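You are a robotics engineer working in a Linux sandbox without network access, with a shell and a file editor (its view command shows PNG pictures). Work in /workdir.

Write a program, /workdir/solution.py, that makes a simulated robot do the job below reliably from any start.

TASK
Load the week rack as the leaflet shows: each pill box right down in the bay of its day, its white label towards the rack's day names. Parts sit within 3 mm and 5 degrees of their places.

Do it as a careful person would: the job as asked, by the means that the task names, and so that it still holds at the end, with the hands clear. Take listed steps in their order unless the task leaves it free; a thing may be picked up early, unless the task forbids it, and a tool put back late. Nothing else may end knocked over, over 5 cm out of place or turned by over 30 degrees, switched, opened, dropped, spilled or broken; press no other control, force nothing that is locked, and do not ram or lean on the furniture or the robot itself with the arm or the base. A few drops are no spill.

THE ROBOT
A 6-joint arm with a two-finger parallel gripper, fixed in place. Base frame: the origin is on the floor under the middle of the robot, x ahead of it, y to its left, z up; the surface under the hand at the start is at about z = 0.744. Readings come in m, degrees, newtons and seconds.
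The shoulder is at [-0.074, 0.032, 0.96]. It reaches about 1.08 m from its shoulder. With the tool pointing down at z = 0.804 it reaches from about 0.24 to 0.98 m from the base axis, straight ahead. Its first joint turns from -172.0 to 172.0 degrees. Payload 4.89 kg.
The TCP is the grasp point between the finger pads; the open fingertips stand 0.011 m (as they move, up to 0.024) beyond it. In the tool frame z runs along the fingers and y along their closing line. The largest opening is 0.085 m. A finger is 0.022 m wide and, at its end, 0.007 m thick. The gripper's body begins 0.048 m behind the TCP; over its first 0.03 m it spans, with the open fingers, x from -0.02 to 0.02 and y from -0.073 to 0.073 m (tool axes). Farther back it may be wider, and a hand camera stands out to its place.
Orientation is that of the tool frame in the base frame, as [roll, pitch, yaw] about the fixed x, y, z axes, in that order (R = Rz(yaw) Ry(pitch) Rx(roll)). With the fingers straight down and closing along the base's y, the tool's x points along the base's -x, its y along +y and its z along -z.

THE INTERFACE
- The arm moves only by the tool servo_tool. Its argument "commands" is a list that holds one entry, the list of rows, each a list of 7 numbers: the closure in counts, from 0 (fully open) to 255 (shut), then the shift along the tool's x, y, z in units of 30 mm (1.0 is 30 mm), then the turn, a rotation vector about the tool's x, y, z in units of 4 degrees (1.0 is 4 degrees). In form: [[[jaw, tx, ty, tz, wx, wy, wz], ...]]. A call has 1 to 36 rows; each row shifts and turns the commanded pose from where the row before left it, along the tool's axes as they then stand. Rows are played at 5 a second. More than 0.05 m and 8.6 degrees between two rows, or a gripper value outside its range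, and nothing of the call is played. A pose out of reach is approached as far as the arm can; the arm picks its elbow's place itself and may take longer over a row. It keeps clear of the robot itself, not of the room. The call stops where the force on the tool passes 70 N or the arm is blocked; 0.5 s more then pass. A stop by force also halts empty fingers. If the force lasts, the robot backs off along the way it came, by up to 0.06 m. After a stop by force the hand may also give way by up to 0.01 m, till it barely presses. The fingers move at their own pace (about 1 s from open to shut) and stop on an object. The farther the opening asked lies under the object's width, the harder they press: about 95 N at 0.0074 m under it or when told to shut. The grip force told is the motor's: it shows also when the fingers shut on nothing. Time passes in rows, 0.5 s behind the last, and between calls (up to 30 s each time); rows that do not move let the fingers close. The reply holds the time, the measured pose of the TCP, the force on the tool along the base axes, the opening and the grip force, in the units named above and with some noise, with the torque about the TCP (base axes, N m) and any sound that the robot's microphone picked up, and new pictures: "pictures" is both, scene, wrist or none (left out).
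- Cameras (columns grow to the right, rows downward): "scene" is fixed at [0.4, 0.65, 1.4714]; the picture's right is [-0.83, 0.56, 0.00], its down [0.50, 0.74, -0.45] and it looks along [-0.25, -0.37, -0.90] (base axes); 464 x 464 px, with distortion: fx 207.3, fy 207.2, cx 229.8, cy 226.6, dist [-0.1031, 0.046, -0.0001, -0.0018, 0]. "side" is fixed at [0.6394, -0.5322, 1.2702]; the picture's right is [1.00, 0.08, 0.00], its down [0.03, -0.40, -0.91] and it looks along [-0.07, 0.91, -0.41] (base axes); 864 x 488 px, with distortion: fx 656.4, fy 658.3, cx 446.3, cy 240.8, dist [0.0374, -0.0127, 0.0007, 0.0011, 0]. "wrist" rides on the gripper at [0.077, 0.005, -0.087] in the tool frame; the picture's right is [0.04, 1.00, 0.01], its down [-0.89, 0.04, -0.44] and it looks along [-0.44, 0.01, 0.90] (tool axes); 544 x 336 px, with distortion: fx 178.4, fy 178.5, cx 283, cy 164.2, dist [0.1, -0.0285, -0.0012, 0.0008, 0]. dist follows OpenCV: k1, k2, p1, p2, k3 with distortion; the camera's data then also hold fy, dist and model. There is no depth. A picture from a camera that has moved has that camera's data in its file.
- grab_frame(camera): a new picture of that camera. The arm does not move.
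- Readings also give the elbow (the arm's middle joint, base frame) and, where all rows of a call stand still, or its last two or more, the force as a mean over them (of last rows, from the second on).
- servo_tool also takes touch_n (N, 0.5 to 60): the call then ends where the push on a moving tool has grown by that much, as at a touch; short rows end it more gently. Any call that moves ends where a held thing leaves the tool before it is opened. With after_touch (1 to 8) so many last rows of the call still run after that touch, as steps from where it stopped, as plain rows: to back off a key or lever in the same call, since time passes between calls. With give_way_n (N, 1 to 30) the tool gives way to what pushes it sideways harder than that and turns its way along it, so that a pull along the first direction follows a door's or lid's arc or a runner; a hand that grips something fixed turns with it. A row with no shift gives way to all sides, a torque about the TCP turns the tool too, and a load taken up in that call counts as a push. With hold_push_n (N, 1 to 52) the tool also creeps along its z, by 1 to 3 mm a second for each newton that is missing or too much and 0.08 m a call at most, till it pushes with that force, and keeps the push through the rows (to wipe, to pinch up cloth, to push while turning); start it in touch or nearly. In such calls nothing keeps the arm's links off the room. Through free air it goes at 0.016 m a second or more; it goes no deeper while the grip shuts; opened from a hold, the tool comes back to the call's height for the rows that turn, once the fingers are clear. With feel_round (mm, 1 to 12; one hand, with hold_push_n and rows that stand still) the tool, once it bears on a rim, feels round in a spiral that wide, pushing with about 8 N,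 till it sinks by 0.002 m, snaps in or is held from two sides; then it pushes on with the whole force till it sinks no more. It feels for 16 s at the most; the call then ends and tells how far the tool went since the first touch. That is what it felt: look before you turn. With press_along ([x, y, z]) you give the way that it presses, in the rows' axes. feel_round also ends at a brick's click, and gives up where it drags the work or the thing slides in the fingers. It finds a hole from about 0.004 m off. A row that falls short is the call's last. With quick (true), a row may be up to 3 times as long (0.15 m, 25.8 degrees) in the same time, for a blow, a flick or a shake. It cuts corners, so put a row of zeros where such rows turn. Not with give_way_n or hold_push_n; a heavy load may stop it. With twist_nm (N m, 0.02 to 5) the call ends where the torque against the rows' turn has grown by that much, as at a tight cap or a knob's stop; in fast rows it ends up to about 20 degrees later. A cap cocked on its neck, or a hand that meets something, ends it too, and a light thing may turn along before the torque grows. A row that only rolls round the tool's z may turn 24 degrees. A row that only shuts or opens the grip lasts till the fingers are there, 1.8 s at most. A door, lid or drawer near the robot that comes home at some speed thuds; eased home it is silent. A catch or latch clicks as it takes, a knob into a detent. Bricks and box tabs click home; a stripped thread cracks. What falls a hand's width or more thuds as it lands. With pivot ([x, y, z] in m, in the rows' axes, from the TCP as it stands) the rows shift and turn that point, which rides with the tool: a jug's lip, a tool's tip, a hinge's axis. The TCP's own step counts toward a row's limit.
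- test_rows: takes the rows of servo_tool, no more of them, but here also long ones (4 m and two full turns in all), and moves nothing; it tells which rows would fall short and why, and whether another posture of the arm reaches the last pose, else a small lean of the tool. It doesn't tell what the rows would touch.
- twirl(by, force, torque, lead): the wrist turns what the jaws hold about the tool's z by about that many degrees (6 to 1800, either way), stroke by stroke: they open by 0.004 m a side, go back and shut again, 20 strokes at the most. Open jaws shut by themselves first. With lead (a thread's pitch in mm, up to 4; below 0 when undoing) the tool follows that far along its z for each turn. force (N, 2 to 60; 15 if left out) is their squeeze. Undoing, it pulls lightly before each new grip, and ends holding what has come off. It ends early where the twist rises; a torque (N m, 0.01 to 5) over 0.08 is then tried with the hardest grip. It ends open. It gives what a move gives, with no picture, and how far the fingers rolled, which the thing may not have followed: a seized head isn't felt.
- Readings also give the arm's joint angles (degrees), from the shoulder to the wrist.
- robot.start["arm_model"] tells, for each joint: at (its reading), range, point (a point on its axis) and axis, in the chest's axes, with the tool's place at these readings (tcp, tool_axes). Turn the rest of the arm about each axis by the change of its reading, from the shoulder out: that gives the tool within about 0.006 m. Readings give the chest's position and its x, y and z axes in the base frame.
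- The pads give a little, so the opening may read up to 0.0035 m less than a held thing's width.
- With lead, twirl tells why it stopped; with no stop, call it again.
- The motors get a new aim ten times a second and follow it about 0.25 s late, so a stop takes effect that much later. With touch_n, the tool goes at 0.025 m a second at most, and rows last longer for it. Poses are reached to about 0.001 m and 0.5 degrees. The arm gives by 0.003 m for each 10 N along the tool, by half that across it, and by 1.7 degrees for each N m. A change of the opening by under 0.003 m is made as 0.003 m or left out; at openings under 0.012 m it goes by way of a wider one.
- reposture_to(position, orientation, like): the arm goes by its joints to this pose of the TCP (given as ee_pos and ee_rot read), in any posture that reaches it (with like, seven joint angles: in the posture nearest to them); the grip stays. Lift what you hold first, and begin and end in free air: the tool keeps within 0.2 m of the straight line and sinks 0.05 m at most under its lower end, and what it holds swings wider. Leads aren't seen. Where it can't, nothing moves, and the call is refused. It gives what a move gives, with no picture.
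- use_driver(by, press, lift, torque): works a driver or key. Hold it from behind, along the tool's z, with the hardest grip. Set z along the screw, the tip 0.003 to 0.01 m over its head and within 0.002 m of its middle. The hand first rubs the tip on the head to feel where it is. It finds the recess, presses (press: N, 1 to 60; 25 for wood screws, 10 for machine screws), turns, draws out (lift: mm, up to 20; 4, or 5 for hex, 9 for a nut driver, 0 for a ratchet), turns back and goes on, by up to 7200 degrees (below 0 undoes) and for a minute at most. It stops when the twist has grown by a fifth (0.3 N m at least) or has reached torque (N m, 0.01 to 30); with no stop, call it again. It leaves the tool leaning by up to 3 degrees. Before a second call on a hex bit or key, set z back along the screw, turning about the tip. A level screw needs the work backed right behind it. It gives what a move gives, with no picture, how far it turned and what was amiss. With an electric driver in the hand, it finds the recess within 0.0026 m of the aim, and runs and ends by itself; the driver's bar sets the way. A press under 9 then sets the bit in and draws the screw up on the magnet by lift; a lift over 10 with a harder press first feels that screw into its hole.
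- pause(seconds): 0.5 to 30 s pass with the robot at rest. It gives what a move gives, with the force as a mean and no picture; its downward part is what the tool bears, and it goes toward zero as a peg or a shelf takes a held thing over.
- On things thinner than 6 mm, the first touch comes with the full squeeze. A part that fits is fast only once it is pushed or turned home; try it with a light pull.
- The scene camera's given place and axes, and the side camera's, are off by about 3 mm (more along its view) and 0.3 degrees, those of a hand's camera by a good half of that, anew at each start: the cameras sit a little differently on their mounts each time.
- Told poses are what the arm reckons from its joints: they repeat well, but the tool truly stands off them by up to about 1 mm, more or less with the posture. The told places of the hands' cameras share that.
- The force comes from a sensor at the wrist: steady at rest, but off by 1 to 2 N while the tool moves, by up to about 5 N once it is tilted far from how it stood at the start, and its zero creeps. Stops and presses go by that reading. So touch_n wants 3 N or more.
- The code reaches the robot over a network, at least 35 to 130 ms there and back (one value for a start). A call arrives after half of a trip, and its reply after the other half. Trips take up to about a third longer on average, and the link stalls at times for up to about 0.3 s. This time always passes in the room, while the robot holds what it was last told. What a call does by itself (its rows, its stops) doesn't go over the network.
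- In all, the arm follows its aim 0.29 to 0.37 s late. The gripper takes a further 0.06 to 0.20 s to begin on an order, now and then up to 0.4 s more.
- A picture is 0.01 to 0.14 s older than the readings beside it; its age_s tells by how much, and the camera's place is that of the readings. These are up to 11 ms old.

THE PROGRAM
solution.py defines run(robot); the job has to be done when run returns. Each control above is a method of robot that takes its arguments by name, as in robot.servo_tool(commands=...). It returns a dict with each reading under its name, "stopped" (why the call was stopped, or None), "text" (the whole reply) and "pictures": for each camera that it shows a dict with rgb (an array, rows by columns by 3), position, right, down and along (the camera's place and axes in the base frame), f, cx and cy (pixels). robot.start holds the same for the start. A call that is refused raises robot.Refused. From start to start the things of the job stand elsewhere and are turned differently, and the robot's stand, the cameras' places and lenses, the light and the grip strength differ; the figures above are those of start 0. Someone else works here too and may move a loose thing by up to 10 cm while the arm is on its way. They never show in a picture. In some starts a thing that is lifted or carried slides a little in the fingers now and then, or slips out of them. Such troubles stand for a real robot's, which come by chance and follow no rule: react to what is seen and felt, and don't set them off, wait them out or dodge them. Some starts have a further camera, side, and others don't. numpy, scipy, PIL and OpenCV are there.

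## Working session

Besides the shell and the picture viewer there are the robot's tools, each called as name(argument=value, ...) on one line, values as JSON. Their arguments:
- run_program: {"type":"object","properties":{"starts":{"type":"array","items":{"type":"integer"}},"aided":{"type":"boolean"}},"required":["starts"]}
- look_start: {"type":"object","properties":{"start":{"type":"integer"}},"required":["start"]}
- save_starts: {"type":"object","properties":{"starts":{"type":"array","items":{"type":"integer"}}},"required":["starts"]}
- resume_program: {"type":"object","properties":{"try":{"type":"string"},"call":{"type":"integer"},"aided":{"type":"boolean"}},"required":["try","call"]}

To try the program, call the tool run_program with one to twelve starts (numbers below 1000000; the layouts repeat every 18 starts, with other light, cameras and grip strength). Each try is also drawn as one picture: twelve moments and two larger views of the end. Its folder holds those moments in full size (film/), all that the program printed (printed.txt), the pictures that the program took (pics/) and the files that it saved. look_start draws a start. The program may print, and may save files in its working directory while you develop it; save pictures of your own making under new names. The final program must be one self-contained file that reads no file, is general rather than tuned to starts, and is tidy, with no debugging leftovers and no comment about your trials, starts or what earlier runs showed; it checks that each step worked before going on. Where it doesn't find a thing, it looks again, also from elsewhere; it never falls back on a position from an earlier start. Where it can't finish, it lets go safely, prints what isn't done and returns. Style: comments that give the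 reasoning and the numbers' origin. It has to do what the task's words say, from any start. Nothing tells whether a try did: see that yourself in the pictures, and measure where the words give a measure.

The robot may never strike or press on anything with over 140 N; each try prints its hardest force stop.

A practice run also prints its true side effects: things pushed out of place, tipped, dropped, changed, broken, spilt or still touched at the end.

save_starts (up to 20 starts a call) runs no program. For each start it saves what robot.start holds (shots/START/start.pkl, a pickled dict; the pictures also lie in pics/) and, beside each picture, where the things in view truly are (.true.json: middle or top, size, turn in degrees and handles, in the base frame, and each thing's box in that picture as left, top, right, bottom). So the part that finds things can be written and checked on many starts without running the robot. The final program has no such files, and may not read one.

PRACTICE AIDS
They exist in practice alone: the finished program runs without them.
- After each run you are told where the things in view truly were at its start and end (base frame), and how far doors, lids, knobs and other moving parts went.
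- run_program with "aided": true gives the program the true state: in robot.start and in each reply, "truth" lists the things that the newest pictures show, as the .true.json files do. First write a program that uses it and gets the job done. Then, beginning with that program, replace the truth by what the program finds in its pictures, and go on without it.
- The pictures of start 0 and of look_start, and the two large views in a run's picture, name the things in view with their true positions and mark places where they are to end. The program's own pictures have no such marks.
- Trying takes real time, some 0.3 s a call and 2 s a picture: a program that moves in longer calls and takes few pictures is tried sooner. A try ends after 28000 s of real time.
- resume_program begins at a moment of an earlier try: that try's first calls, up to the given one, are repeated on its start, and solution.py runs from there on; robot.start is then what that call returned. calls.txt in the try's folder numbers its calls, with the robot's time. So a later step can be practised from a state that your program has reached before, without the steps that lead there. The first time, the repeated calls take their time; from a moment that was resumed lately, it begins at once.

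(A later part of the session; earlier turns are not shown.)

```bash
cd /workdir && cat src/10_head.py src/20_vision.py
```

```text
"""Loads the week rack: seven pill boxes, Monday to Sunday, each into the bay of its day.

The wrist camera finds the rack by its row of coloured names. The rack then serves as a target
that gives the camera's mounting error, the table's height, the parts' size and the day colours
under the present light. Boxes are found by fitting a labelled cuboid to the pictures.

The bays leave no room for a finger between two boxes, so a box goes in held by its two narrow
ends. One that cannot be taken that way (too far out, hemmed in, fallen over) is first stood up
on a bare part of the table. Lengths are in metres and angles in radians.
"""
import contextlib
import functools
import itertools
from collections import namedtuple

import cv2
import numpy as np
from scipy.spatial.transform import Rotation

# The leaflet's steps take the days in this order. A box has the colour of its name on the rack.
DAYS = ("Monday", "Tuesday", "Wednesday", "Thursday", "Friday", "Saturday", "Sunday")
RAINBOW = np.array([[.65, .23, .20], [.80, .47, .19], [.81, .71, .24], [.33, .56, .25],
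                    [.24, .38, .62], [.43, .30, .56], [.76, .47, .59]], np.float32)
ORANGE = DAYS.index("Tuesday")
WOOD, TABLE, WHITE, DARK = 7, 8, 9, 10      # colour classes that follow those of the seven days

# The parts' design, measured in close pictures; their common scale is fitted on the spot.
# Box axes: x across its thickness, y away from the labelled end, z up.
# Rack axes: x from Monday to Sunday, y away from the names. A seated box has the rack's axes.
BOX_HALF = np.array([.013, .025, .030])
BOX_ROUNDING = .002
LABEL_HALF_WIDTH = .0108
TOP_LABEL = (-.0224, -.0030)                # its span along y, on the top face
END_LABEL = (.004, .025)                    # its span along z, on the labelled end
RACK_HALF = np.array([.115, .0474, .016])
BAY_PITCH, BAY_Y, BAY_HALF, BAY_DEPTH = .031, .0132, (.0137, .0256), .0235
NAME_Y, NAME_HALF = -.0319, (.0139, .0129)
TRAY_FLOOR, TRAY_RIM = .005, .014           # heights over the table
ROUGH_TABLE_Z = .744                        # as told, to about 1 cm; only seeds the search

UP = np.array([0., 0., 1.])


class Trouble(Exception):
    """A step did not work out; the message says what was seen or felt."""


# ---------------------------------------------------------------------------------- geometry

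def unit(v):
    return v / np.maximum(np.linalg.norm(v, axis=-1, keepdims=True), 1e-12)


def turn(rotation_vector):
    return Rotation.from_rotvec(rotation_vector).as_matrix()


def turn_between(a, b):
    """The rotation vector that takes axes a to axes b, in the axes a."""
    return Rotation.from_matrix(a.T @ b).as_rotvec()


def heading(angle):
    return np.array([np.cos(angle), np.sin(angle), 0.])


def grid(*ranges):
    return np.array(list(itertools.product(*ranges)), float)


class Pose:
    """A place and three axes (columns); with half sizes it is also a solid cuboid."""

    def __init__(self, at, axes, half=None):
        self.at, self.axes, self.half = np.array(at, float), np.array(axes, float), half

    def __matmul__(self, inner):
        return Pose(self.outer(inner.at), self.axes @ inner.axes, inner.half)

    def inverse(self):
        return Pose(-self.at @ self.axes, self.axes.T)

    def outer(self, points):
        return np.asarray(points) @ self.axes.T + self.at

    def inner(self, points):
        return (points - self.at) @ self.axes

    def moved(self, shift, spin=(0., 0., 0.)):
        return Pose(self.at + shift, turn(spin) @ self.axes, self.half)

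    def near(self, other, distance, degrees):
        return (np.linalg.norm(self.at - other.at) < distance
                and np.linalg.norm(turn_between(self.axes, other.axes)) < np.radians(degrees))

    def extent(self, direction):
        """How far the cuboid reaches from its middle along a direction."""
        return np.abs(direction @ self.axes) @ self.half

    def distance(self, points):
        """Distance of points from the cuboid, below zero inside it."""
        beyond = np.abs(self.inner(points)) - self.half
        return np.linalg.norm(np.maximum(beyond, 0), axis=-1) + np.minimum(beyond.max(-1), 0)

    def hides(self, eye, points):
        """Whether the cuboid stands between an eye and each of the points."""
        start = self.inner(eye)
        way = self.inner(points) - start + 1e-12
        a, b = (-self.half - start) / way, (self.half - start) / way
        enters, leaves = np.minimum(a, b).max(-1), np.maximum(a, b).min(-1)
        return (enters < leaves) & (leaves > 0) & (enters < .985)


def block(low, high):
    low, high = np.array(low), np.array(high)
    return Pose((low + high) / 2, np.eye(3), np.abs(high - low) / 2)


def robust_fit(misfit, spread, start, tolerance):
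    """Gauss-Newton on misfits in pixels. Those well over the tolerance count little, and each
    parameter is drawn gently to zero, by its spread."""
    x = np.array(start, float)
    for _ in range(3):
        error = misfit(x)
        slope = np.column_stack([(misfit(x + step) - error) * 1e3
                                 for step in np.diag(spread) * 1e-3])
        weighted = slope.T / (tolerance ** 2 + error ** 2)
        x -= spread * np.linalg.solve(weighted @ slope + np.eye(len(x)),
                                      weighted @ error + x / spread)
    return x


# ---------------------------------------------------------------------------------- pictures

CELL, MAP_CELLS = .005, 560                 # maps from above cover 1.4 m to each side of the base


def cell_of(points):
    return np.rint(np.asarray(points)[..., :2] / CELL).astype(int) + MAP_CELLS // 2


def map_points(z):
    x, y = np.meshgrid(*[(np.arange(MAP_CELLS) - MAP_CELLS // 2) * CELL] * 2)
    return np.dstack([x, y, np.full_like(x, z)])


def sample(image, pixels, smooth=cv2.INTER_LINEAR):
    """An image's values at pixel places of any shape; zero outside of it."""
    flat = pixels.reshape(-1, 2).astype(np.float32)
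    folded = np.resize(flat, (len(flat) // 1024 + 1, 1024, 2))     # remap limits each side
    values = cv2.remap(image, folded, None, smooth)
    return values.reshape(-1, *image.shape[2:])[:len(flat)].reshape(
        pixels.shape[:-1] + image.shape[2:])


def tint(rgb, white=1.):
    """Hue (angle) and saturation (size) as one complex number: shade changes it little. The colour
    cast is taken out, with all channels cut off alike so that overexposed white stays white."""
    rgb = np.minimum(rgb / white, 1 / np.max(white))
    hsv = cv2.cvtColor(np.float32(rgb).reshape(-1, 1, 3), cv2.COLOR_RGB2HSV)[:, 0]
    return (hsv[:, 1] * np.exp(1j * np.radians(hsv[:, 0]))).reshape(np.shape(rgb)[:-1])


def white_of(rgb):
    """The colour cast, taken from the palest things in view (leaflet, trays, labels)."""
    pixels = rgb[rgb.max(-1) < .98]
    palest = pixels[pixels.min(-1) >= np.percentile(pixels.min(-1), 97)].mean(0)
    return palest / palest.mean()


class Palette:
    """Sorts pixels into the seven day colours, wood, table, white and dark."""

    def __init__(self, white, colours):
        self.white, self.colours = white, colours

    def classify(self, rgb):
        seen = tint(cv2.GaussianBlur(rgb, (0, 0), .6), self.white)
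        misfits = []
        for known in tint(self.colours[:TABLE], self.white):
            # Gloss and shade change the saturation far more than the hue.
            off = (seen - known) * np.conj(known) / abs(known)
            misfits.append((off.real / (.22 * abs(known))) ** 2 + (off.imag / .055) ** 2)
        misfits.append(np.abs(seen - tint(self.colours[TABLE], self.white)) ** 2 / .06 ** 2)
        misfits.append(np.abs(seen) ** 2 / .06 ** 2)
        misfits = np.array(misfits)
        # The wood inside the bays is as vivid as the orange, but yellower and under half as bright.
        orange = self.colours[ORANGE]
        yellower = np.degrees(np.angle(seen / tint(orange, self.white)))
        misfits[ORANGE] += np.maximum(50 * (.55 - rgb.max(-1) / orange.max()) + 1.6 * yellower, 0)
        shares = np.exp((misfits.min(0) - misfits) / 2)
        lit = np.clip((rgb.max(-1) + np.ptp(rgb, axis=-1) - .16) / .06, 0, 1)
        return np.float32([*(shares / shares.sum(0) * lit), 1 - lit])


class View:
    """A picture with its camera; hand holds the solids of the gripper, which hide things."""

    def __init__(self, picture, hand=()):
        self.rgb = np.float32(picture["rgb"]) / 255
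        axes = np.column_stack([picture["right"], picture["down"], picture["along"]])
        self.camera = self.told = Pose(picture["position"], Rotation.from_matrix(axes).as_matrix())
        self.focal = np.array([picture["f"], picture.get("fy", picture["f"])])
        self.middle = np.array([picture["cx"], picture["cy"]]) - .5   # told from a pixel's corner
        self.lens = np.array(picture.get("dist", np.zeros(5)), float)
        self.hand, self.classes = list(hand), None

    def remount(self, error):
        """Corrects the told camera by a shift and a turn in its own axes."""
        self.camera = self.told @ Pose(error[:3], turn(error[3:]))

    def distort(self, x, y):
        k1, k2, p1, p2, k3 = self.lens
        r2 = x * x + y * y
        gain = 1 + r2 * (k1 + r2 * (k2 + r2 * k3))
        return np.stack([x * gain + 2 * p1 * x * y + p2 * (r2 + 2 * x * x),
                         y * gain + 2 * p2 * x * y + p1 * (r2 + 2 * y * y)], -1)

    def project(self, points):
        local = self.camera.inner(points)
        depth = np.maximum(local[..., 2], 1e-3)
        x, y = local[..., 0] / depth, local[..., 1] / depth
        # Beyond the picture's corners the lens polynomial folds back into the picture.
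        far = np.hypot(x, y) > 1.05 * np.linalg.norm(self.middle / self.focal)
        return np.where(far[..., None], -99., self.distort(x, y) * self.focal + self.middle)

    def ray(self, pixel):
        flat = wanted = (pixel - self.middle) / self.focal
        for _ in range(12):
            flat = flat + .8 * (wanted - self.distort(*flat))
        return unit(self.camera.axes @ [*flat, 1.])

    def point_at(self, pixel, z):
        ray = self.ray(pixel)
        return self.camera.at + ray * (z - self.camera.at[2]) / min(ray[2], -1e-3)

    def density(self, point):
        """Pixels for each unit of solid angle towards a point; it grows near a wide view's rim."""
        sight = point - self.camera.at
        across = np.linalg.svd(sight[None])[2][1:] * np.linalg.norm(sight) * 1e-4
        density = abs(np.linalg.det(self.project(point + across) - self.project(point))) * 1e8
        return np.clip(density, self.focal.prod(), 30 * self.focal.prod())

    def span(self, length, point):
        """About how many pixels a length covers at a point."""
        return length * np.sqrt(self.density(point)) / np.linalg.norm(point - self.camera.at)

    def frames(self, pixels, margin=2):
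        height, width = self.rgb.shape[:2]
        return ((pixels > margin) & (pixels < np.array([width, height]) - 1 - margin)).all(-1)

    def shows(self, points, solids=()):
        shown = self.frames(self.project(points))
        for solid in [*self.hand, *solids]:
            shown &= ~solid.hides(self.camera.at, points)
        return shown

    def from_above(self, image, z):
        return sample(image, self.project(map_points(z)))


class Edges:
    """Where a model's edges show in a view, each sought across its own direction.

    strength(pixels, normal, change) rates the places along each search line; change is the
    colour step there, going outward. The best place is then centred on its step."""

    STEP = .25                              # pixels between the places tried

    def __init__(self, view, points, along, outward, reach, strength):
        start = view.project(points)
        self.reach = reach = max(1.5, round(view.span(reach, points.mean(0)) * 2) / 2)
        tangent = view.project(points + along * 1e-4) - start
        normal = unit(tangent[:, ::-1] * [1, -1])
        away = view.project(points + outward * 1e-4) - start
        normal *= np.sign((away * normal).sum(1, keepdims=True))
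        offsets = np.arange(-reach - 1.5, reach + 1.51, self.STEP)
        pixels = start[:, None] + offsets[:, None] * normal[:, None]
        change = (sample(view.rgb, pixels + normal[:, None] * .5, cv2.INTER_CUBIC)
                  - sample(view.rgb, pixels - normal[:, None] * .5, cv2.INTER_CUBIC))
        rating = strength(pixels, normal[:, None], change)
        rating = rating * (np.abs(offsets) <= reach) * np.exp(-.5 * (offsets / reach) ** 2)
        best, each = rating.argmax(1), np.arange(len(points))
        step = np.einsum("nsc,nc->ns", change, unit(change[each, best]))
        place = offsets[best]
        for _ in range(3):
            window = step * (np.abs(offsets - place[:, None]) <= 1.25)
            peak = np.maximum(window - .6 * window.max(1, keepdims=True), 0)
            place = peak @ offsets / (peak.sum(1) + 1e-9)
        self.view, self.normal = view, normal
        self.pixels = start + place[:, None] * normal
        self.found = (rating[each, best] > .012) & view.frames(self.pixels)   # over the grain

    def misfit(self, points):
        """Pixels between each edge and its model point; edges not found are far outliers."""
        across = ((self.view.project(points) - self.pixels) * self.normal).sum(1)
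        return np.where(self.found, across, 99.)


def best_matches(pattern, yaws, count):
    """Slides and turns a pattern of (x, y, map) over maps from above; gives the separate places
    where the mean of the maps' values is highest, as (value, pose)."""
    best = np.full((MAP_CELLS, MAP_CELLS), -np.inf)
    best_yaw = np.zeros_like(best)
    for yaw in yaws:
        total, axes = 0, turn(UP * yaw)
        for x, y, values in pattern:
            column, row = np.rint(axes[:2, :2] @ [x, y] / CELL).astype(int)
            total = total + np.roll(values, (-row, -column), (0, 1))
        best_yaw[total > best] = yaw
        best = np.maximum(best, total)
    places, matches = map_points(0.), []
    for _ in range(count):
        cell = np.unravel_index(best.argmax(), best.shape)
        matches.append((best[cell] / len(pattern), Pose(places[cell], turn(UP * best_yaw[cell]))))
        best[np.linalg.norm(places - places[cell], axis=-1) < .02] = -np.inf
    return matches


# ---------------------------------------------------------------------------------- the rack

def scale_of(rack):
    return rack.half[0] / RACK_HALF[0]


def on_rack(rack, flat):
    """Base-frame points of (x, y) places on the rack's top, given at the design's size."""
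    flat = np.asarray(flat, float)
    height = np.full(flat.shape[:-1] + (1,), RACK_HALF[2])
    return rack.outer(np.concatenate([flat, height], -1) * scale_of(rack))


def seat_of(rack, day):
    """The pose of a day's box when it is right down in its bay."""
    scale = scale_of(rack)
    mouth = on_rack(rack, [(day - 3) * BAY_PITCH, BAY_Y])
    return Pose(mouth + UP * (BOX_HALF[2] - BAY_DEPTH) * scale, rack.axes, BOX_HALF * scale)
< truncated lines 338-454 >
...-1, 1)):
        ranges = [[side] if a == axis else (np.arange(n) * 2 + 1) / n - 1
                  for a, n in enumerate(counts)]
        area = np.prod(np.delete(2 * BOX_HALF / counts, axis))
        rows += [[*point, *np.eye(3)[axis] * side, area] for point in grid(*ranges) * BOX_HALF]
    rows = np.array(rows)
    return rows[:, :3], rows[:, 3:6], rows[:, 6], on_label(rows[:, :3])


def box_ridges():
    """Points along a box's twelve edges, with the normals of the two faces that meet there."""
    rows, axes = [], np.eye(3)
    for (a, b), sa, sb in itertools.product(((0, 1), (0, 2), (1, 2)), (-1, 1), (-1, 1)):
        c = 3 - a - b
        for along in np.linspace(-1, 1, round(BOX_HALF[c] / .002)) * (BOX_HALF[c] - .004):
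            rows.append([(axes[a] * sa + axes[b] * sb) * BOX_HALF + axes[c] * along,
                         axes[a] * sa, axes[b] * sb])
    return np.array(rows).swapaxes(0, 1)


def label_rim():
    """Points round the top label, with their outward directions."""
    middle = np.array([0, np.mean(TOP_LABEL), BOX_HALF[2]])
    half = np.array([LABEL_HALF_WIDTH, np.ptp(TOP_LABEL) / 2, 0])
    return np.array([[middle + (out + np.cross(UP, out) * part) * half, out]
                     for out in map(heading, np.arange(4) * np.pi / 2)
                     for part in np.linspace(-.7, .7, 5)]).swapaxes(0, 1)


SKIN, RIDGES, LABEL_RIM = box_skin(), box_ridges(), label_rim()


def colour_of(view, day, rack):
    """How much each pixel has a day's colour, and where that day's name on the rack shows."""
    name = np.zeros(view.rgb.shape[:2], np.uint8)
    corners = view.project(name_patch(rack, day, 1.2, 2))
    if (corners > -99).all():
        cv2.fillConvexPoly(name, cv2.convexHull(np.int32(np.rint(corners))), 1)
    return view.classes[day] * (1 - name), name


def patches_of(view, day, rack):
    """The patches of a day's colour, largest first: each as its middle (pixels) and its mask."""
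    mask = np.uint8(colour_of(view, day, rack)[0] > .5)
    mask = cv2.morphologyEx(mask, cv2.MORPH_OPEN, np.ones((3, 3)))     # drops others' blurred rims
    count, numbers, stats, middles = cv2.connectedComponentsWithStats(mask)
    left, patches = sorted(range(1, count), key=lambda n: -stats[n, cv2.CC_STAT_AREA])[:40], []
    places = {n: view.point_at(middles[n], rack.at[2] + rack.half[2]) for n in left}
    while left:
        # The labels can cut a box's colour in pieces, so pieces within its size go together.
        ray = view.ray(middles[left[0]])
        pieces = [n for n in left
                  if np.linalg.norm(np.cross(places[n] - places[left[0]], ray)) < .075]
        left = [n for n in left if n not in pieces]
        mask = cv2.dilate(np.uint8(np.isin(numbers, pieces)), np.ones((3, 3)))
        patches.append((np.argwhere(mask).mean(0)[::-1], mask))
    return patches


class Sighting:
    """One patch of a day's colour in one view, against which poses of the box are rated."""

    def __init__(self, view, day, rack, mask, solids):
        self.view, self.day, self.solids = view, day, solids
        colour, name = colour_of(view, day, rack)
        self.area = 0.
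        if mask is not None:
            self.area, self.middle = (colour * mask).sum(), np.argwhere(mask).mean(0)[::-1]
            self.ray = view.ray(self.middle)
        # Another box or the hand may be in front, so they speak less against a pose.
        others = view.classes[:WOOD].sum(0) - view.classes[day] + view.classes[DARK]
        self.maps = np.float32(np.dstack([colour, view.classes[WHITE],
                                          np.maximum(.6 * others, name)]))

    def agreement(self, places, axes, scale):
        """Overlap over union of what is seen and what each of many poses would show."""
        tiles, normals, areas, label = SKIN
        view = self.view
        points = places[:, None] + (tiles * scale) @ axes.swapaxes(1, 2)
        to_eye = view.camera.at - points
        facing = np.maximum((unit(to_eye) * (normals @ axes.swapaxes(1, 2))).sum(-1), 0)
        weight = (areas * scale ** 2 * facing / (to_eye ** 2).sum(-1)
                  * view.density(places.mean(0)))
        for solid in self.solids:
            weight *= ~solid.hides(view.camera.at, points)
        colour, white, excused = np.moveaxis(sample(self.maps, view.project(points)), -1, 0)
        match = np.where(label, white, colour)
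        # A face seen at a grazing angle mirrors its surroundings instead of showing its colour.
        against = (1 - match) * (1 - excused) * np.clip(facing / .45, 0, 1)
        overlap = (weight * match).sum(1)
        left_over = np.maximum(self.area - (weight * colour)[:, ~label].sum(1), 0)
        return overlap / (overlap + (weight * against).sum(1) + left_over + 1)

    def edges(self, box, reach):
        """Points of the box's outline and round its top label (box axes), and where they show."""
        view, scale = self.view, box.half[0] / BOX_HALF[0]
        points, first, second = RIDGES
        eye = box.inner(view.camera.at) / scale
        to_eye = eye - points
        along = np.cross(first, second)
        out = unit(np.cross(along, to_eye))
        out *= np.sign((out * (first + second)).sum(1))[:, None]
        # Beside a label that shows, the rim of colour is too thin to give an outline.
        first_shows, second_shows = (first * to_eye).sum(1) > 0, (second * to_eye).sum(1) > 0
        inward = points - np.where(first_shows[:, None], second, first) * .003
        outline = (first_shows != second_shows) & ~on_label(inward, .002)
        for solid in view.hand:             # the soft pads swallow a little of the outline
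            outline &= solid.distance(box.outer(points * scale)) > .004
        points = points + BOX_ROUNDING * (out - first - second)
        points, along, out = points[outline], along[outline], out[outline]
        if unit(eye - UP * BOX_HALF)[2] > .3:
            points, out = np.vstack([points, LABEL_RIM[0]]), np.vstack([out, LABEL_RIM[1]])
            along = np.vstack([along, np.cross(UP, LABEL_RIM[1])])
        points = points * scale
        round_label = np.arange(len(points))[:, None] >= outline.sum()

        def strength(pixels, normal, change):
            inside, outside = (sample(view.classes[self.day], pixels + side * 2 * normal)
                               for side in (-1, 1))
            leaves_colour = np.linalg.norm(change, axis=-1) * np.maximum(inside - outside, 0)
            leaves_white = (change @ unit(RAINBOW[self.day] - RAINBOW[self.day].mean())
                            * sample(view.classes[WHITE], pixels - 2 * normal))
            return np.where(round_label, leaves_white, leaves_colour)

        edges = Edges(view, box.outer(points), along @ box.axes.T, out @ box.axes.T,
                      reach, strength)
        edges.shown = view.shows(box.outer(points + out * .0015), self.solids)
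        edges.round_label = round_label[:, 0]
        return points, edges


def agreement(sightings, places, axes, scale):
    return np.mean([each.agreement(places, axes, scale) for each in sightings], 0)


class Found(namedtuple("Found", "pose overlap edges label")):
    """A box's pose, its overlap with the pictures, and the shares of its edges and of its top
    label's rim that show where they should. Right poses rate about 0.9 on each, wrong ones
    under 0.5 on the edges."""

    def merit(self):
        return self.overlap + self.edges

    def shaped(self):
        """The outline fits, though perhaps with the label at the other end."""
        return self.overlap > .5 and self.edges > .55 and self.merit() > 1.25

    def sure(self):
        return self.shaped() and self.label > .3

    def exact(self):
        return self.sure() and self.merit() > 1.6


def climb(sightings, box, freedoms):
    """Improves a pose's agreement by ever smaller random steps. Each row of freedoms is a first
    step's size: a shift and a turn."""
    random = np.random.default_rng(0)
    for size in (1, .7, .5, .3, .2):
        steps = random.normal(size=(20 * len(freedoms), len(freedoms))) @ freedoms * size
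        steps[0] = 0
        values = agreement(sightings, box.at + steps[:, :3], turn(steps[:, 3:]) @ box.axes,
                           box.half[0] / BOX_HALF[0])
        box = box.moved(*np.split(steps[values.argmax()], 2))
    return box


def fit_box(sightings, box, freedoms):
    """Fits a nearly right pose to the box's edges."""
    def posed(x):
        return box.moved(*np.split(x @ freedoms, 2))

    def misfit(x):
        now = posed(x)
        return np.concatenate([edges.misfit(now.outer(points))[edges.shown]
                               for points, edges in found])

    x = np.zeros(len(freedoms))
    for reach in (.005, .0025, .0015):
        found = [each.edges(posed(x), reach) for each in sightings]
        if sum(edges.shown.sum() for _, edges in found) < 8:
            return Found(box, 0., 0., 0.)
        x = robust_fit(misfit, np.ones(len(x)), x, found[0][1].reach / 4)
    pose = posed(x)
    overlap = agreement(sightings, pose.at[None], pose.axes[None], pose.half[0] / BOX_HALF[0])[0]
    agree = np.abs(misfit(x)) < .8
    rim = np.concatenate([edges.round_label[edges.shown] for _, edges in found])
    return Found(pose, overlap, agree.mean(), agree[rim].sum() / max(rim.sum(), 10))


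def best_fit(sightings, starts, freedoms):
    return max((fit_box(sightings, start, freedoms) for start in starts), key=Found.merit)


def freedoms(shifts=(), turns=()):
    return np.array([[*v, 0, 0, 0] for v in shifts] + [[0, 0, 0, *v] for v in turns], float)


STANDING = turn(np.outer(np.radians(np.arange(0, 360, 15)), UP))
ANY_WAY_UP = Rotation.random(2500, random_state=0).as_matrix()         # about 15 degrees apart


def locate_box(sightings, middle, half, standing):
    """The pose that best explains the sightings of a box whose middle is roughly known."""
    if standing:
        shifts, attitudes, tries = grid(*[np.linspace(-.014, .014, 5)] * 2, [0]), STANDING, 4
        ways = freedoms(np.diag([.004, .004, .002]), [UP * .15])
    else:
        shifts, attitudes, tries = np.zeros((1, 3)), ANY_WAY_UP, 10
        ways = freedoms(np.eye(3) * .004, np.eye(3) * .15)
    places = np.repeat(middle + shifts, len(attitudes), 0)
    axes = np.tile(attitudes, (len(shifts), 1, 1))
    values = agreement(sightings, places, axes, half[0] / BOX_HALF[0])
    starts = []
    for _ in range(tries):
        best = values.argmax()
        values[np.einsum("nij,ij->n", axes, axes[best]) > 2.3] = -1    # within 50 degrees of it
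        box = climb(sightings, Pose(places[best], axes[best], half), ways)
        starts += [box.moved(0, UP * yaw) for yaw in (0, -.15, .15)]
    return best_fit(sightings, starts, ways)


def crossing(eyes, rays, rough):
    """The point nearest to all rays, drawn slightly to a rough place."""
    across = [np.eye(3) - np.outer(ray, ray) for ray in rays]
    return np.linalg.solve(sum(across) + .01 * np.eye(3),
                           sum(a @ eye for a, eye in zip(across, eyes)) + .01 * rough)


def settled(box):
    """A box seen within 4 degrees of resting on a face is taken to rest on it."""
    axis = box.axes[:, np.abs(box.axes[2]).argmax()]
    spin = np.cross(axis * np.sign(axis[2]), UP)
    return box.moved(0, spin) if np.linalg.norm(spin) < np.radians(4) else box


def upright(box):
    return box.axes[2, 2] > np.cos(np.radians(4))


# ---------------------------------------------------------------------------------- the table

class Table:
    """The table as a map: its extent, where it is bare, and the leaflet that stands on it."""

    def __init__(self, views, rack):
        """The last of the views faces the rack, and counts where they overlap."""
        self.z = rack.at[2] - rack.half[2]
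        self.points, cloth = map_points(self.z), False
        for view in views:
            cloth = np.where(view.shows(self.points),
                             view.from_above(view.classes[TABLE], self.z) > .5, cloth)
        cloth = cv2.morphologyEx(np.uint8(cloth), cv2.MORPH_OPEN, np.ones((5, 5)))
        _, numbers = cv2.connectedComponents(cloth)
        round_rack = numbers[(rack.distance(self.points) < .15) & (numbers > 0)]
        if not len(round_rack):
            raise Trouble("no table shows round the rack")
        self.bare = numbers == np.bincount(round_rack).argmax()
        self.outline = cv2.convexHull(np.float32(self.points[self.bare][:, :2]))
        self.extent = cv2.fillConvexPoly(0 * cloth, np.int32(cell_of(self.outline)), 1) > 0
        self.leaflet = self.find_leaflet(views[-1], rack)

    def find_leaflet(self, view, rack):
        """The leaflet as a solid, if one shows. Its foot is the one straight border between
        table and white that is much longer than a tray."""
        light = view.rgb.min(-1)
        light = light > np.median(light[view.classes[TABLE] > .5])
        sheet = view.from_above(view.classes[WHITE] * light, self.z) * self.extent
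        pattern = [(x, y, sheet if y > 0 else np.float32(self.bare))
                   for x in np.linspace(-.2, .2, 9) for y in (-.02, -.007, .007, .04)]
        away = rack.at - view.camera.at
        yaws = np.arctan2(away[1], away[0]) - np.pi / 2 + np.radians(np.arange(-60, 61, 2))
        value, foot = best_matches(pattern, yaws, 1)[0]
        if value < .7:
            return []
        # The sheet is about A3, on its side, and leans back by more than these 20 degrees.
        leaning = Pose(UP * self.z, turn([-np.radians(20), 0, 0]))
        return [foot @ leaning @ block((-.24, 0, 0), (.24, .15, .32))]

    def update(self, view, solids):
        """Maps the part under a view anew, as far as no known solid hides it."""
        solids = [Pose(solid.at, solid.axes, solid.half + .003) for solid in solids]
        near = self.extent & (np.linalg.norm(self.points - view.camera.at, axis=-1)
                              < 2 * (view.camera.at[2] - self.z))
        points = self.points[near]
        self.bare[near] = np.where(view.shows(points, solids),
                                   sample(view.classes[TABLE], view.project(points)) > .5,
                                   self.bare[near])

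    def inside(self, point):
        """How far a point lies within the table's edge."""
        return cv2.pointPolygonTest(self.outline, (float(point[0]), float(point[1])), True)

    def ground(self, points):
        """The height to stay above: where the table is not bare there may be a tray's rim."""
        column, row = np.clip(cell_of(points), 0, MAP_CELLS - 1).T
        return self.z + np.where(self.bare[row, column], 0, TRAY_RIM)

    def depth_in(self, region):
        """For each bare cell, how far it lies within a region of the map."""
        region = cv2.medianBlur(np.uint8(region), 3)
        return cv2.distanceTransform(region, cv2.DIST_L2, 5)[self.bare] * CELL
```

```bash
cd /workdir && sed -n 200,330p src/20_vision.py
```

```text
def seat_of(rack, day):
    """The pose of a day's box when it is right down in its bay."""
    scale = scale_of(rack)
    mouth = on_rack(rack, [(day - 3) * BAY_PITCH, BAY_Y])
    return Pose(mouth + UP * (BOX_HALF[2] - BAY_DEPTH) * scale, rack.axes, BOX_HALF * scale)


def name_patch(rack, day, part=.8, count=7):
    spread = np.linspace(-part, part, count)
    return on_rack(rack, grid(spread, spread) * NAME_HALF + [(day - 3) * BAY_PITCH, NAME_Y])


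def rack_outline():
    """Points round every bay and name: place, outward direction, and day (-1 for a bay)."""
    rows = []
    for day in range(7):
        for y, half, kind in ((BAY_Y, BAY_HALF, -1), (NAME_Y, NAME_HALF, day)):
            for out in np.array([[1, 0], [-1, 0], [0, 1], [0, -1]]):
                for part in (-.65, -.22, .22, .65):
                    place = (out + out[::-1] * part) * half + [(day - 3) * BAY_PITCH, y]
                    rows.append([*place, *out, 0, kind])
    rows = np.array(rows)
    return rows[:, :2], rows[:, 2:5], rows[:, 5].astype(int)


def rack_guesses(view, top_z, scale=.97, least=.45):
    """Rough poses of the rack, from rows of patches in the rainbow's order; the best first.
    A row that is wholly in sight rates over 0.8, and chance rows in a room up to about 0.55."""
    seen = tint(view.rgb, white_of(view.rgb))
    pixels, pattern = view.project(map_points(top_z)), []
    for day, known in enumerate(tint(RAINBOW)):
        alike = (np.exp(-(np.angle(seen * np.conj(known)) / .45) ** 2)
                 * np.clip(np.abs(seen) / abs(known) * 2.5 - .5, 0, 1))
        pattern.append(((day - 3) * BAY_PITCH * scale, NAME_Y * scale,
                        cv2.blur(sample(np.float32(alike), pixels), (3, 3))))
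    half = RACK_HALF * scale
    return [Pose(pose.at + UP * (top_z - half[2]), pose.axes, half)
            for value, pose in best_matches(pattern, np.radians(np.arange(0, 360, 3)), 5)
            if value > least]


def fit_rack(views, rack, reaches, solids=(), mount=None):
    """Fits the rack to the edges of its bays and names, sought ever nearer (reaches).

    With mount, the camera's mounting error and the rack's size are fitted too. Gives the rack,
    the share of its visible edges that agree (about 0.9 if right), and the mounting error."""
    places, outward, days = rack_outline()
    # The spreads of the mount are the told ones: about 2 mm and 0.2 degrees.
    spread = np.array([.01, .01, .01, .1] + ([] if mount is None else
                                            [.04, .002, .002, .003, .004, .004, .004]))
    x = np.zeros(4) if mount is None else np.r_[np.zeros(5), mount]
    # Going outward a bay turns from dark to light, and a name from its colour to wood.
    wood = np.array([.7, .58, .4])
    chroma = wood - RAINBOW[days] - (wood - RAINBOW[days]).mean(1, keepdims=True)
    expected = unit(np.where(days[:, None] < 0, wood, chroma))

    def posed(x):
        moved = rack.moved(x[:3], UP * x[3])
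        if mount is not None:
            moved.half = rack.half * (1 + x[4])
            for view in views:
                view.remount(x[5:])
        return moved

    def misfit(x):
        points = on_rack(posed(x), places)
        return np.concatenate([edges.misfit(points)[shown] for edges, shown in found])

    for reach in reaches:
        now = posed(x)
        points, out = on_rack(now, places), outward @ now.axes.T
        found = [(Edges(view, points, np.cross(UP, out), out, reach,
                        lambda _, __, change: np.einsum("nsc,nc->ns", change, expected)),
                  view.shows(points, solids)) for view in views]
        if sum(shown.sum() for _, shown in found) < 12:
            return rack, 0., mount
        x = robust_fit(misfit, spread, x, found[-1][0].reach / 5)
    return posed(x), np.mean(np.abs(misfit(x)) < .7), x[5:]


def names_agree(view, rack, solids):
    """Whether the rack's names that are in sight show their days' colours."""
    patches = np.array([name_patch(rack, day) for day in range(7)])
    shown = view.shows(patches, solids)
    seen = np.array([sample(view.classes[day], view.project(patches[day])) for day in range(7)])
    return shown.sum() > 30 and seen[shown].mean() > .4     # lettering takes up to a third


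def read_palette(overview, views, rack):
    """The colours under this light: the days' and the wood's from the rack, the table's from
    round it."""
    def gather(points, solids=()):
        return np.concatenate([sample(view.rgb, view.project(points))[view.shows(points, solids)]
                               for view in views])

    colours = []
    for day in range(7):
        patch = gather(name_patch(rack, day))
        vivid = np.ptp(patch, axis=1)       # the lettering is the less vivid half
        colours.append(np.median(patch[vivid >= np.median(vivid)], 0))
    along = np.linspace(-.1, .1, 21)
    back_wall = (RACK_HALF[1] + BAY_Y + BAY_HALF[1]) / 2
    colours.append(np.median(gather(on_rack(rack, grid(along, [back_wall]))), 0))
    round_it = rack.outer(grid(along * 1.5, [-.13, -.1, .1, .13], [-rack.half[2]]))
    colours.append(np.median(gather(round_it, [rack]), 0))
    return Palette(white_of(overview.rgb), np.float32(colours))


# ---------------------------------------------------------------------------------- the boxes

def on_label(points, margin=0.):
    """Whether points of a box's skin (design size) lie on one of its two white labels."""
    _, y, z = np.moveaxis(points, -1, 0)
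    top = (z > BOX_HALF[2] - 1e-6) & (y < TOP_LABEL[1] + margin)
    end = (y < 1e-6 - BOX_HALF[1]) & (z > END_LABEL[0] - margin) & (z < END_LABEL[1] + margin)
    return top | end


def box_skin():
    """Tiles of about 6 mm over a box: middles, normals, areas and whether they are label."""
    counts, rows = np.array([4, 7, 8]), []
    for axis, side in itertools.product(range(3), (-1, 1)):
        ranges = [[side] if a == axis else (np.arange(n) * 2 + 1) / n - 1
                  for a, n in enumerate(counts)]
        area = np.prod(np.delete(2 * BOX_HALF / counts, axis))
        rows += [[*point, *np.eye(3)[axis] * side, area] for point in grid(*ranges) * BOX_HALF]
    rows = np.array(rows)
    return rows[:, :3], rows[:, 3:6], rows[:, 6], on_label(rows[:, :3])
```

```bash
cd /workdir && cat src/30_arm.py
```

```text
# ---------------------------------------------------------------------------------- the hand

WIDE_OPEN = .085


def fingertip(opening):
    """How far the fingertips stand beyond the TCP: they swing on an arc, from the told 0.024 m
    when shut to 0.011 m when open."""
    return .024 - .057 * (1 - np.sqrt(1 - ((opening / 2 - .005) / .057) ** 2))


def hand_solids(opening):
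    """The gripper as cuboids in the tool's axes: its told sizes, the rest judged from pictures."""
    inner, tip = opening / 2, fingertip(opening)
    solids = [block((-.02, -.073, -.078), (.02, .073, -.048)),         # body
              block((-.06, -.05, -.19), (.05, .05, -.078)),            # motor and flange
              block((.05, -.025, -.13), (.115, .025, -.07))]           # camera
    for side in (-1, 1):
        face, heel = side * inner, tip - .038
        solids += [block((-.011, face, tip - .02), (.011, face + side * .008, tip)),         # pad
                   block((-.008, face, tip - .02), (.008, face + side * .012, tip - .004)),  # rib
                   block((-.011, face, heel), (.011, face + side * .014, tip - .02)),
                   block((-.018, face * .8, -.05), (.018, face + side * .03, heel))]         # links
    return solids


@functools.lru_cache(maxsize=None)
def hand_points(opening_mm):
    """Points over the gripper's surface, 4 mm apart on the fingers and wider on large parts."""
    points = []
    for solid in hand_solids(opening_mm / 1000):
        counts = np.clip(np.ceil(solid.half / .002) + 1, 2, 7).astype(int)
        cube = grid(*[np.linspace(-1, 1, count) for count in counts])
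        points.append(solid.outer(cube[np.abs(cube).max(1) == 1] * solid.half))
    return np.vstack(points)


def corners(box):
    return box.outer(grid(*[(-1, 1)] * 3) * box.half)


def lean_of(tool):
    return np.arccos(np.clip(-tool.axes[2, 2], -1, 1))


class Arm:
    """Moves the tool along checked paths and takes the wrist camera's pictures."""

    ROW_SHIFT, ROW_TURN = .030, np.radians(4)       # the units of a servo_tool row
    MOST_TURN = np.radians(8)                       # a row may turn 8.6 degrees
    MOST_STRETCH = .992                             # keeps the elbow 14 degrees from straight
    LINK_RADIUS = .085                              # round a wrist housing, with a margin
    GIVE = np.array([.0002, .0002, .0003])          # for each newton, about as told, tool upright
    # The stand has a mast behind the arm. By test_rows, the elbow stays clear of it while a raised
    # hand is this far out, and the shoulder within this angle of straight ahead.
    CLEAR_RADIUS, CLEAR_BEARING = .6, np.radians(110)

    def __init__(self, robot):
        self.robot, self.reading = robot, robot.start
        model = robot.start["arm_model"]
        joints, axes = np.array(model["point"]), np.array(model["axis"])
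        self.base = joints[0] + robot.start["chest position"]
        self.length = sum(np.linalg.norm(np.cross(joints[b] - joints[a], axes[1]))
                          for a, b in ((1, 3), (3, 4)))
        self.side_offset = (joints[5] - joints[0]) @ axes[1]
        self.wrist_offset = abs((joints[6] - joints[5]) @ axes[5])
        self.tool_length = (model["tcp"] - joints[5]) @ axes[6]
        self.most_roll = np.radians(model["range"][6][1] - 2)
        self.aim, self.opening = self.tool, WIDE_OPEN
        self.held = None                            # the held box's pose in the tool's axes
        self.held_width = 0.

    @property
    def tool(self):
        angles = self.reading["ee_rot"]
        return Pose(self.reading["ee_pos"], Rotation.from_euler("xyz", angles, True).as_matrix())

    @property
    def load(self):
        return -self.reading["ft_force"][2]

    def outward(self, point):
        return unit((point - self.base) * [1, 1, 0])

    def bearing(self, point):
        x, y, _ = point - self.base
        return np.arctan2(y, x)

    def radius(self, points):
        return np.linalg.norm((points - self.base)[..., :2], axis=-1)

    def wrist(self, place, pointing):
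        """For a TCP place and tool direction: the tool's x when the last joint reads zero, the
        middles of the three wrist housings, and the share of its length the arm stretches to."""
        last = place - self.tool_length * pointing
        side = heading(self.bearing(last) + np.arccos(min(self.side_offset / self.radius(last), 1)))
        back = unit(np.cross(side, pointing))
        middle = last + self.wrist_offset * back
        first = middle - self.side_offset * side
        stretch = np.linalg.norm(first - self.base) / self.length
        return back, np.array([last, middle, first]), stretch

    def posed(self, place, pointing, roll):
        """A tool pose by the last joint's angle; at zero the camera is on the robot's side."""
        x = turn(pointing * roll) @ self.wrist(place, pointing)[0]
        return Pose(place, np.column_stack([x, np.cross(pointing, x), pointing]))

    def roll(self, tool):
        x, y, _ = self.wrist(tool.at, tool.axes[:, 2])[0] @ tool.axes
        return np.arctan2(-y, x)

    def overreach(self, tool):
        return (self.wrist(tool.at, tool.axes[:, 2])[2] - self.MOST_STRETCH) * self.length

    def links(self, tool):
        """Points along the wrist and the forearm; the elbow lies above the line they follow."""
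        housings = self.wrist(tool.at, tool.axes[:, 2])[1]
        return np.vstack([housings, np.linspace(housings[-1], self.base, 12)[1:6]])

    def bulk(self, tool):
        """Points over the hand and over what it holds."""
        points = hand_points(round(self.reading["finger_gap"] * 1000))
        return tool.outer(points if self.held is None else np.vstack([points, corners(self.held)]))

    def play(self, poses, step=.04, rest=1, **options):
        """Goes through the poses in straight lines; tells whether the last one was reached."""
        jaw = float(np.clip(255 * (1 - self.opening / WIDE_OPEN), 0, 255))
        rows, start = [], self.aim
        for end in poses:
            shift, spin = end.at - start.at, turn_between(start.axes, end.axes)
            count = 1 + int(max(np.linalg.norm(shift) / step,
                                np.linalg.norm(spin) / self.MOST_TURN))
            for done in range(count):
                axes = start.axes @ turn(spin * done / count)
                rows.append([jaw, *shift @ axes / count / self.ROW_SHIFT,
                             *spin / count / self.ROW_TURN])
            start = end
        rows = np.array(rows + [[jaw] + [0.] * 6] * rest)
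        for part in np.array_split(rows, -(-len(rows) // 36)):         # 36 rows to a call
            try:
                self.reading = self.robot.servo_tool(commands=[part.tolist()], **options)
            except self.robot.Refused as refusal:
                raise Trouble(f"a move was refused: {refusal}") from refusal
            if self.reading["stopped"]:
                break
        tool, stopped = self.tool, self.reading["stopped"]
        # Rows count from the robot's own commanded pose. That is reckoned along, and drawn half
        # way to the readings: the joints' play makes a full correction overshoot.
        self.aim = tool if stopped or not tool.near(start, .004, 2) else Pose(
            (start.at + tool.at) / 2, start.axes @ turn(turn_between(start.axes, tool.axes) / 2))
        if self.held is not None and not self.grips():
            self.held = None
            raise Trouble("it slipped out of the fingers")
        return not stopped

    def grips(self):
        """Fingers that have lost their box close to the opening asked and stop pressing."""
        return (self.reading["finger_force"] > 3
                and self.reading["finger_gap"] > self.held_width - .003)

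    def go(self, poses, **options):
        if not self.play(poses, **options):
            raise Trouble(f"the arm {self.reading['stopped']}")

    def bear_down(self, force):
        """Moves the aim a step towards pressing straight down with a force; tells whether that
        is reached. Left to itself the arm pushes outward too, which wedges a box in its bay."""
        def lack():
            return UP * force - self.reading["ft_force"]

        aim = self.aim.moved(-np.clip(lack() * self.GIVE, -.01, .01))
        if self.play([aim], step=.004):
            self.aim = aim                          # under load the tool stands off its aim
        return np.linalg.norm(lack()) < 4           # twice the sensor's error

    def set_opening(self, opening):
        self.opening = opening
        self.play([], rest=3)

    def travel(self, target, floor, fence):
        """Goes up, across and down to the target, with all of the hand above the floor height
        and on the robot's side of the fence's solids. The last joint stays in its range."""
        def cleared(tool):
            tool = tool.moved(UP * max(floor - self.bulk(tool)[:, 2].min(), 0))
            for _ in range(30):
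                gaps = [solid.distance(self.bulk(tool)).min() for solid in fence]
                if self.overreach(tool) < .002 and min(gaps, default=1) > .003:
                    break
                tool = tool.moved(-.005 * self.outward(tool.at))
            return tool

        start, end = cleared(self.aim), cleared(target)
        rolls = np.clip([self.roll(start), self.roll(end)], -self.most_roll, self.most_roll)
        tipping = np.linalg.norm(end.axes[:, 2] - start.axes[:, 2])
        count = int(max(np.linalg.norm(end.at - start.at) / .038,
                        (np.ptp(rolls) + tipping) / self.MOST_TURN * 1.2)) + 1
        least = min(self.radius(start.at), self.radius(end.at), self.CLEAR_RADIUS)
        across = []
        for t in np.arange(1, count) / count:
            place = start.at + t * (end.at - start.at)
            place += self.outward(place) * max(least - self.radius(place), 0)
            pointing = unit(start.axes[:, 2] * (1 - t) + end.axes[:, 2] * t)
            across.append(cleared(self.posed(place, pointing, rolls @ [1 - t, t])))
        self.go([start, *across, end, target])
        if not self.tool.near(target, .03, 10):
            raise Trouble("the arm fell short of where it was sent")

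    def picture(self):
        gripper = hand_solids(self.reading["finger_gap"])
        in_front = [self.tool @ solid for solid in gripper if solid.at[2] > -.07]
        return View(self.robot.grab_frame(camera="wrist")["pictures"]["wrist"], in_front)
```

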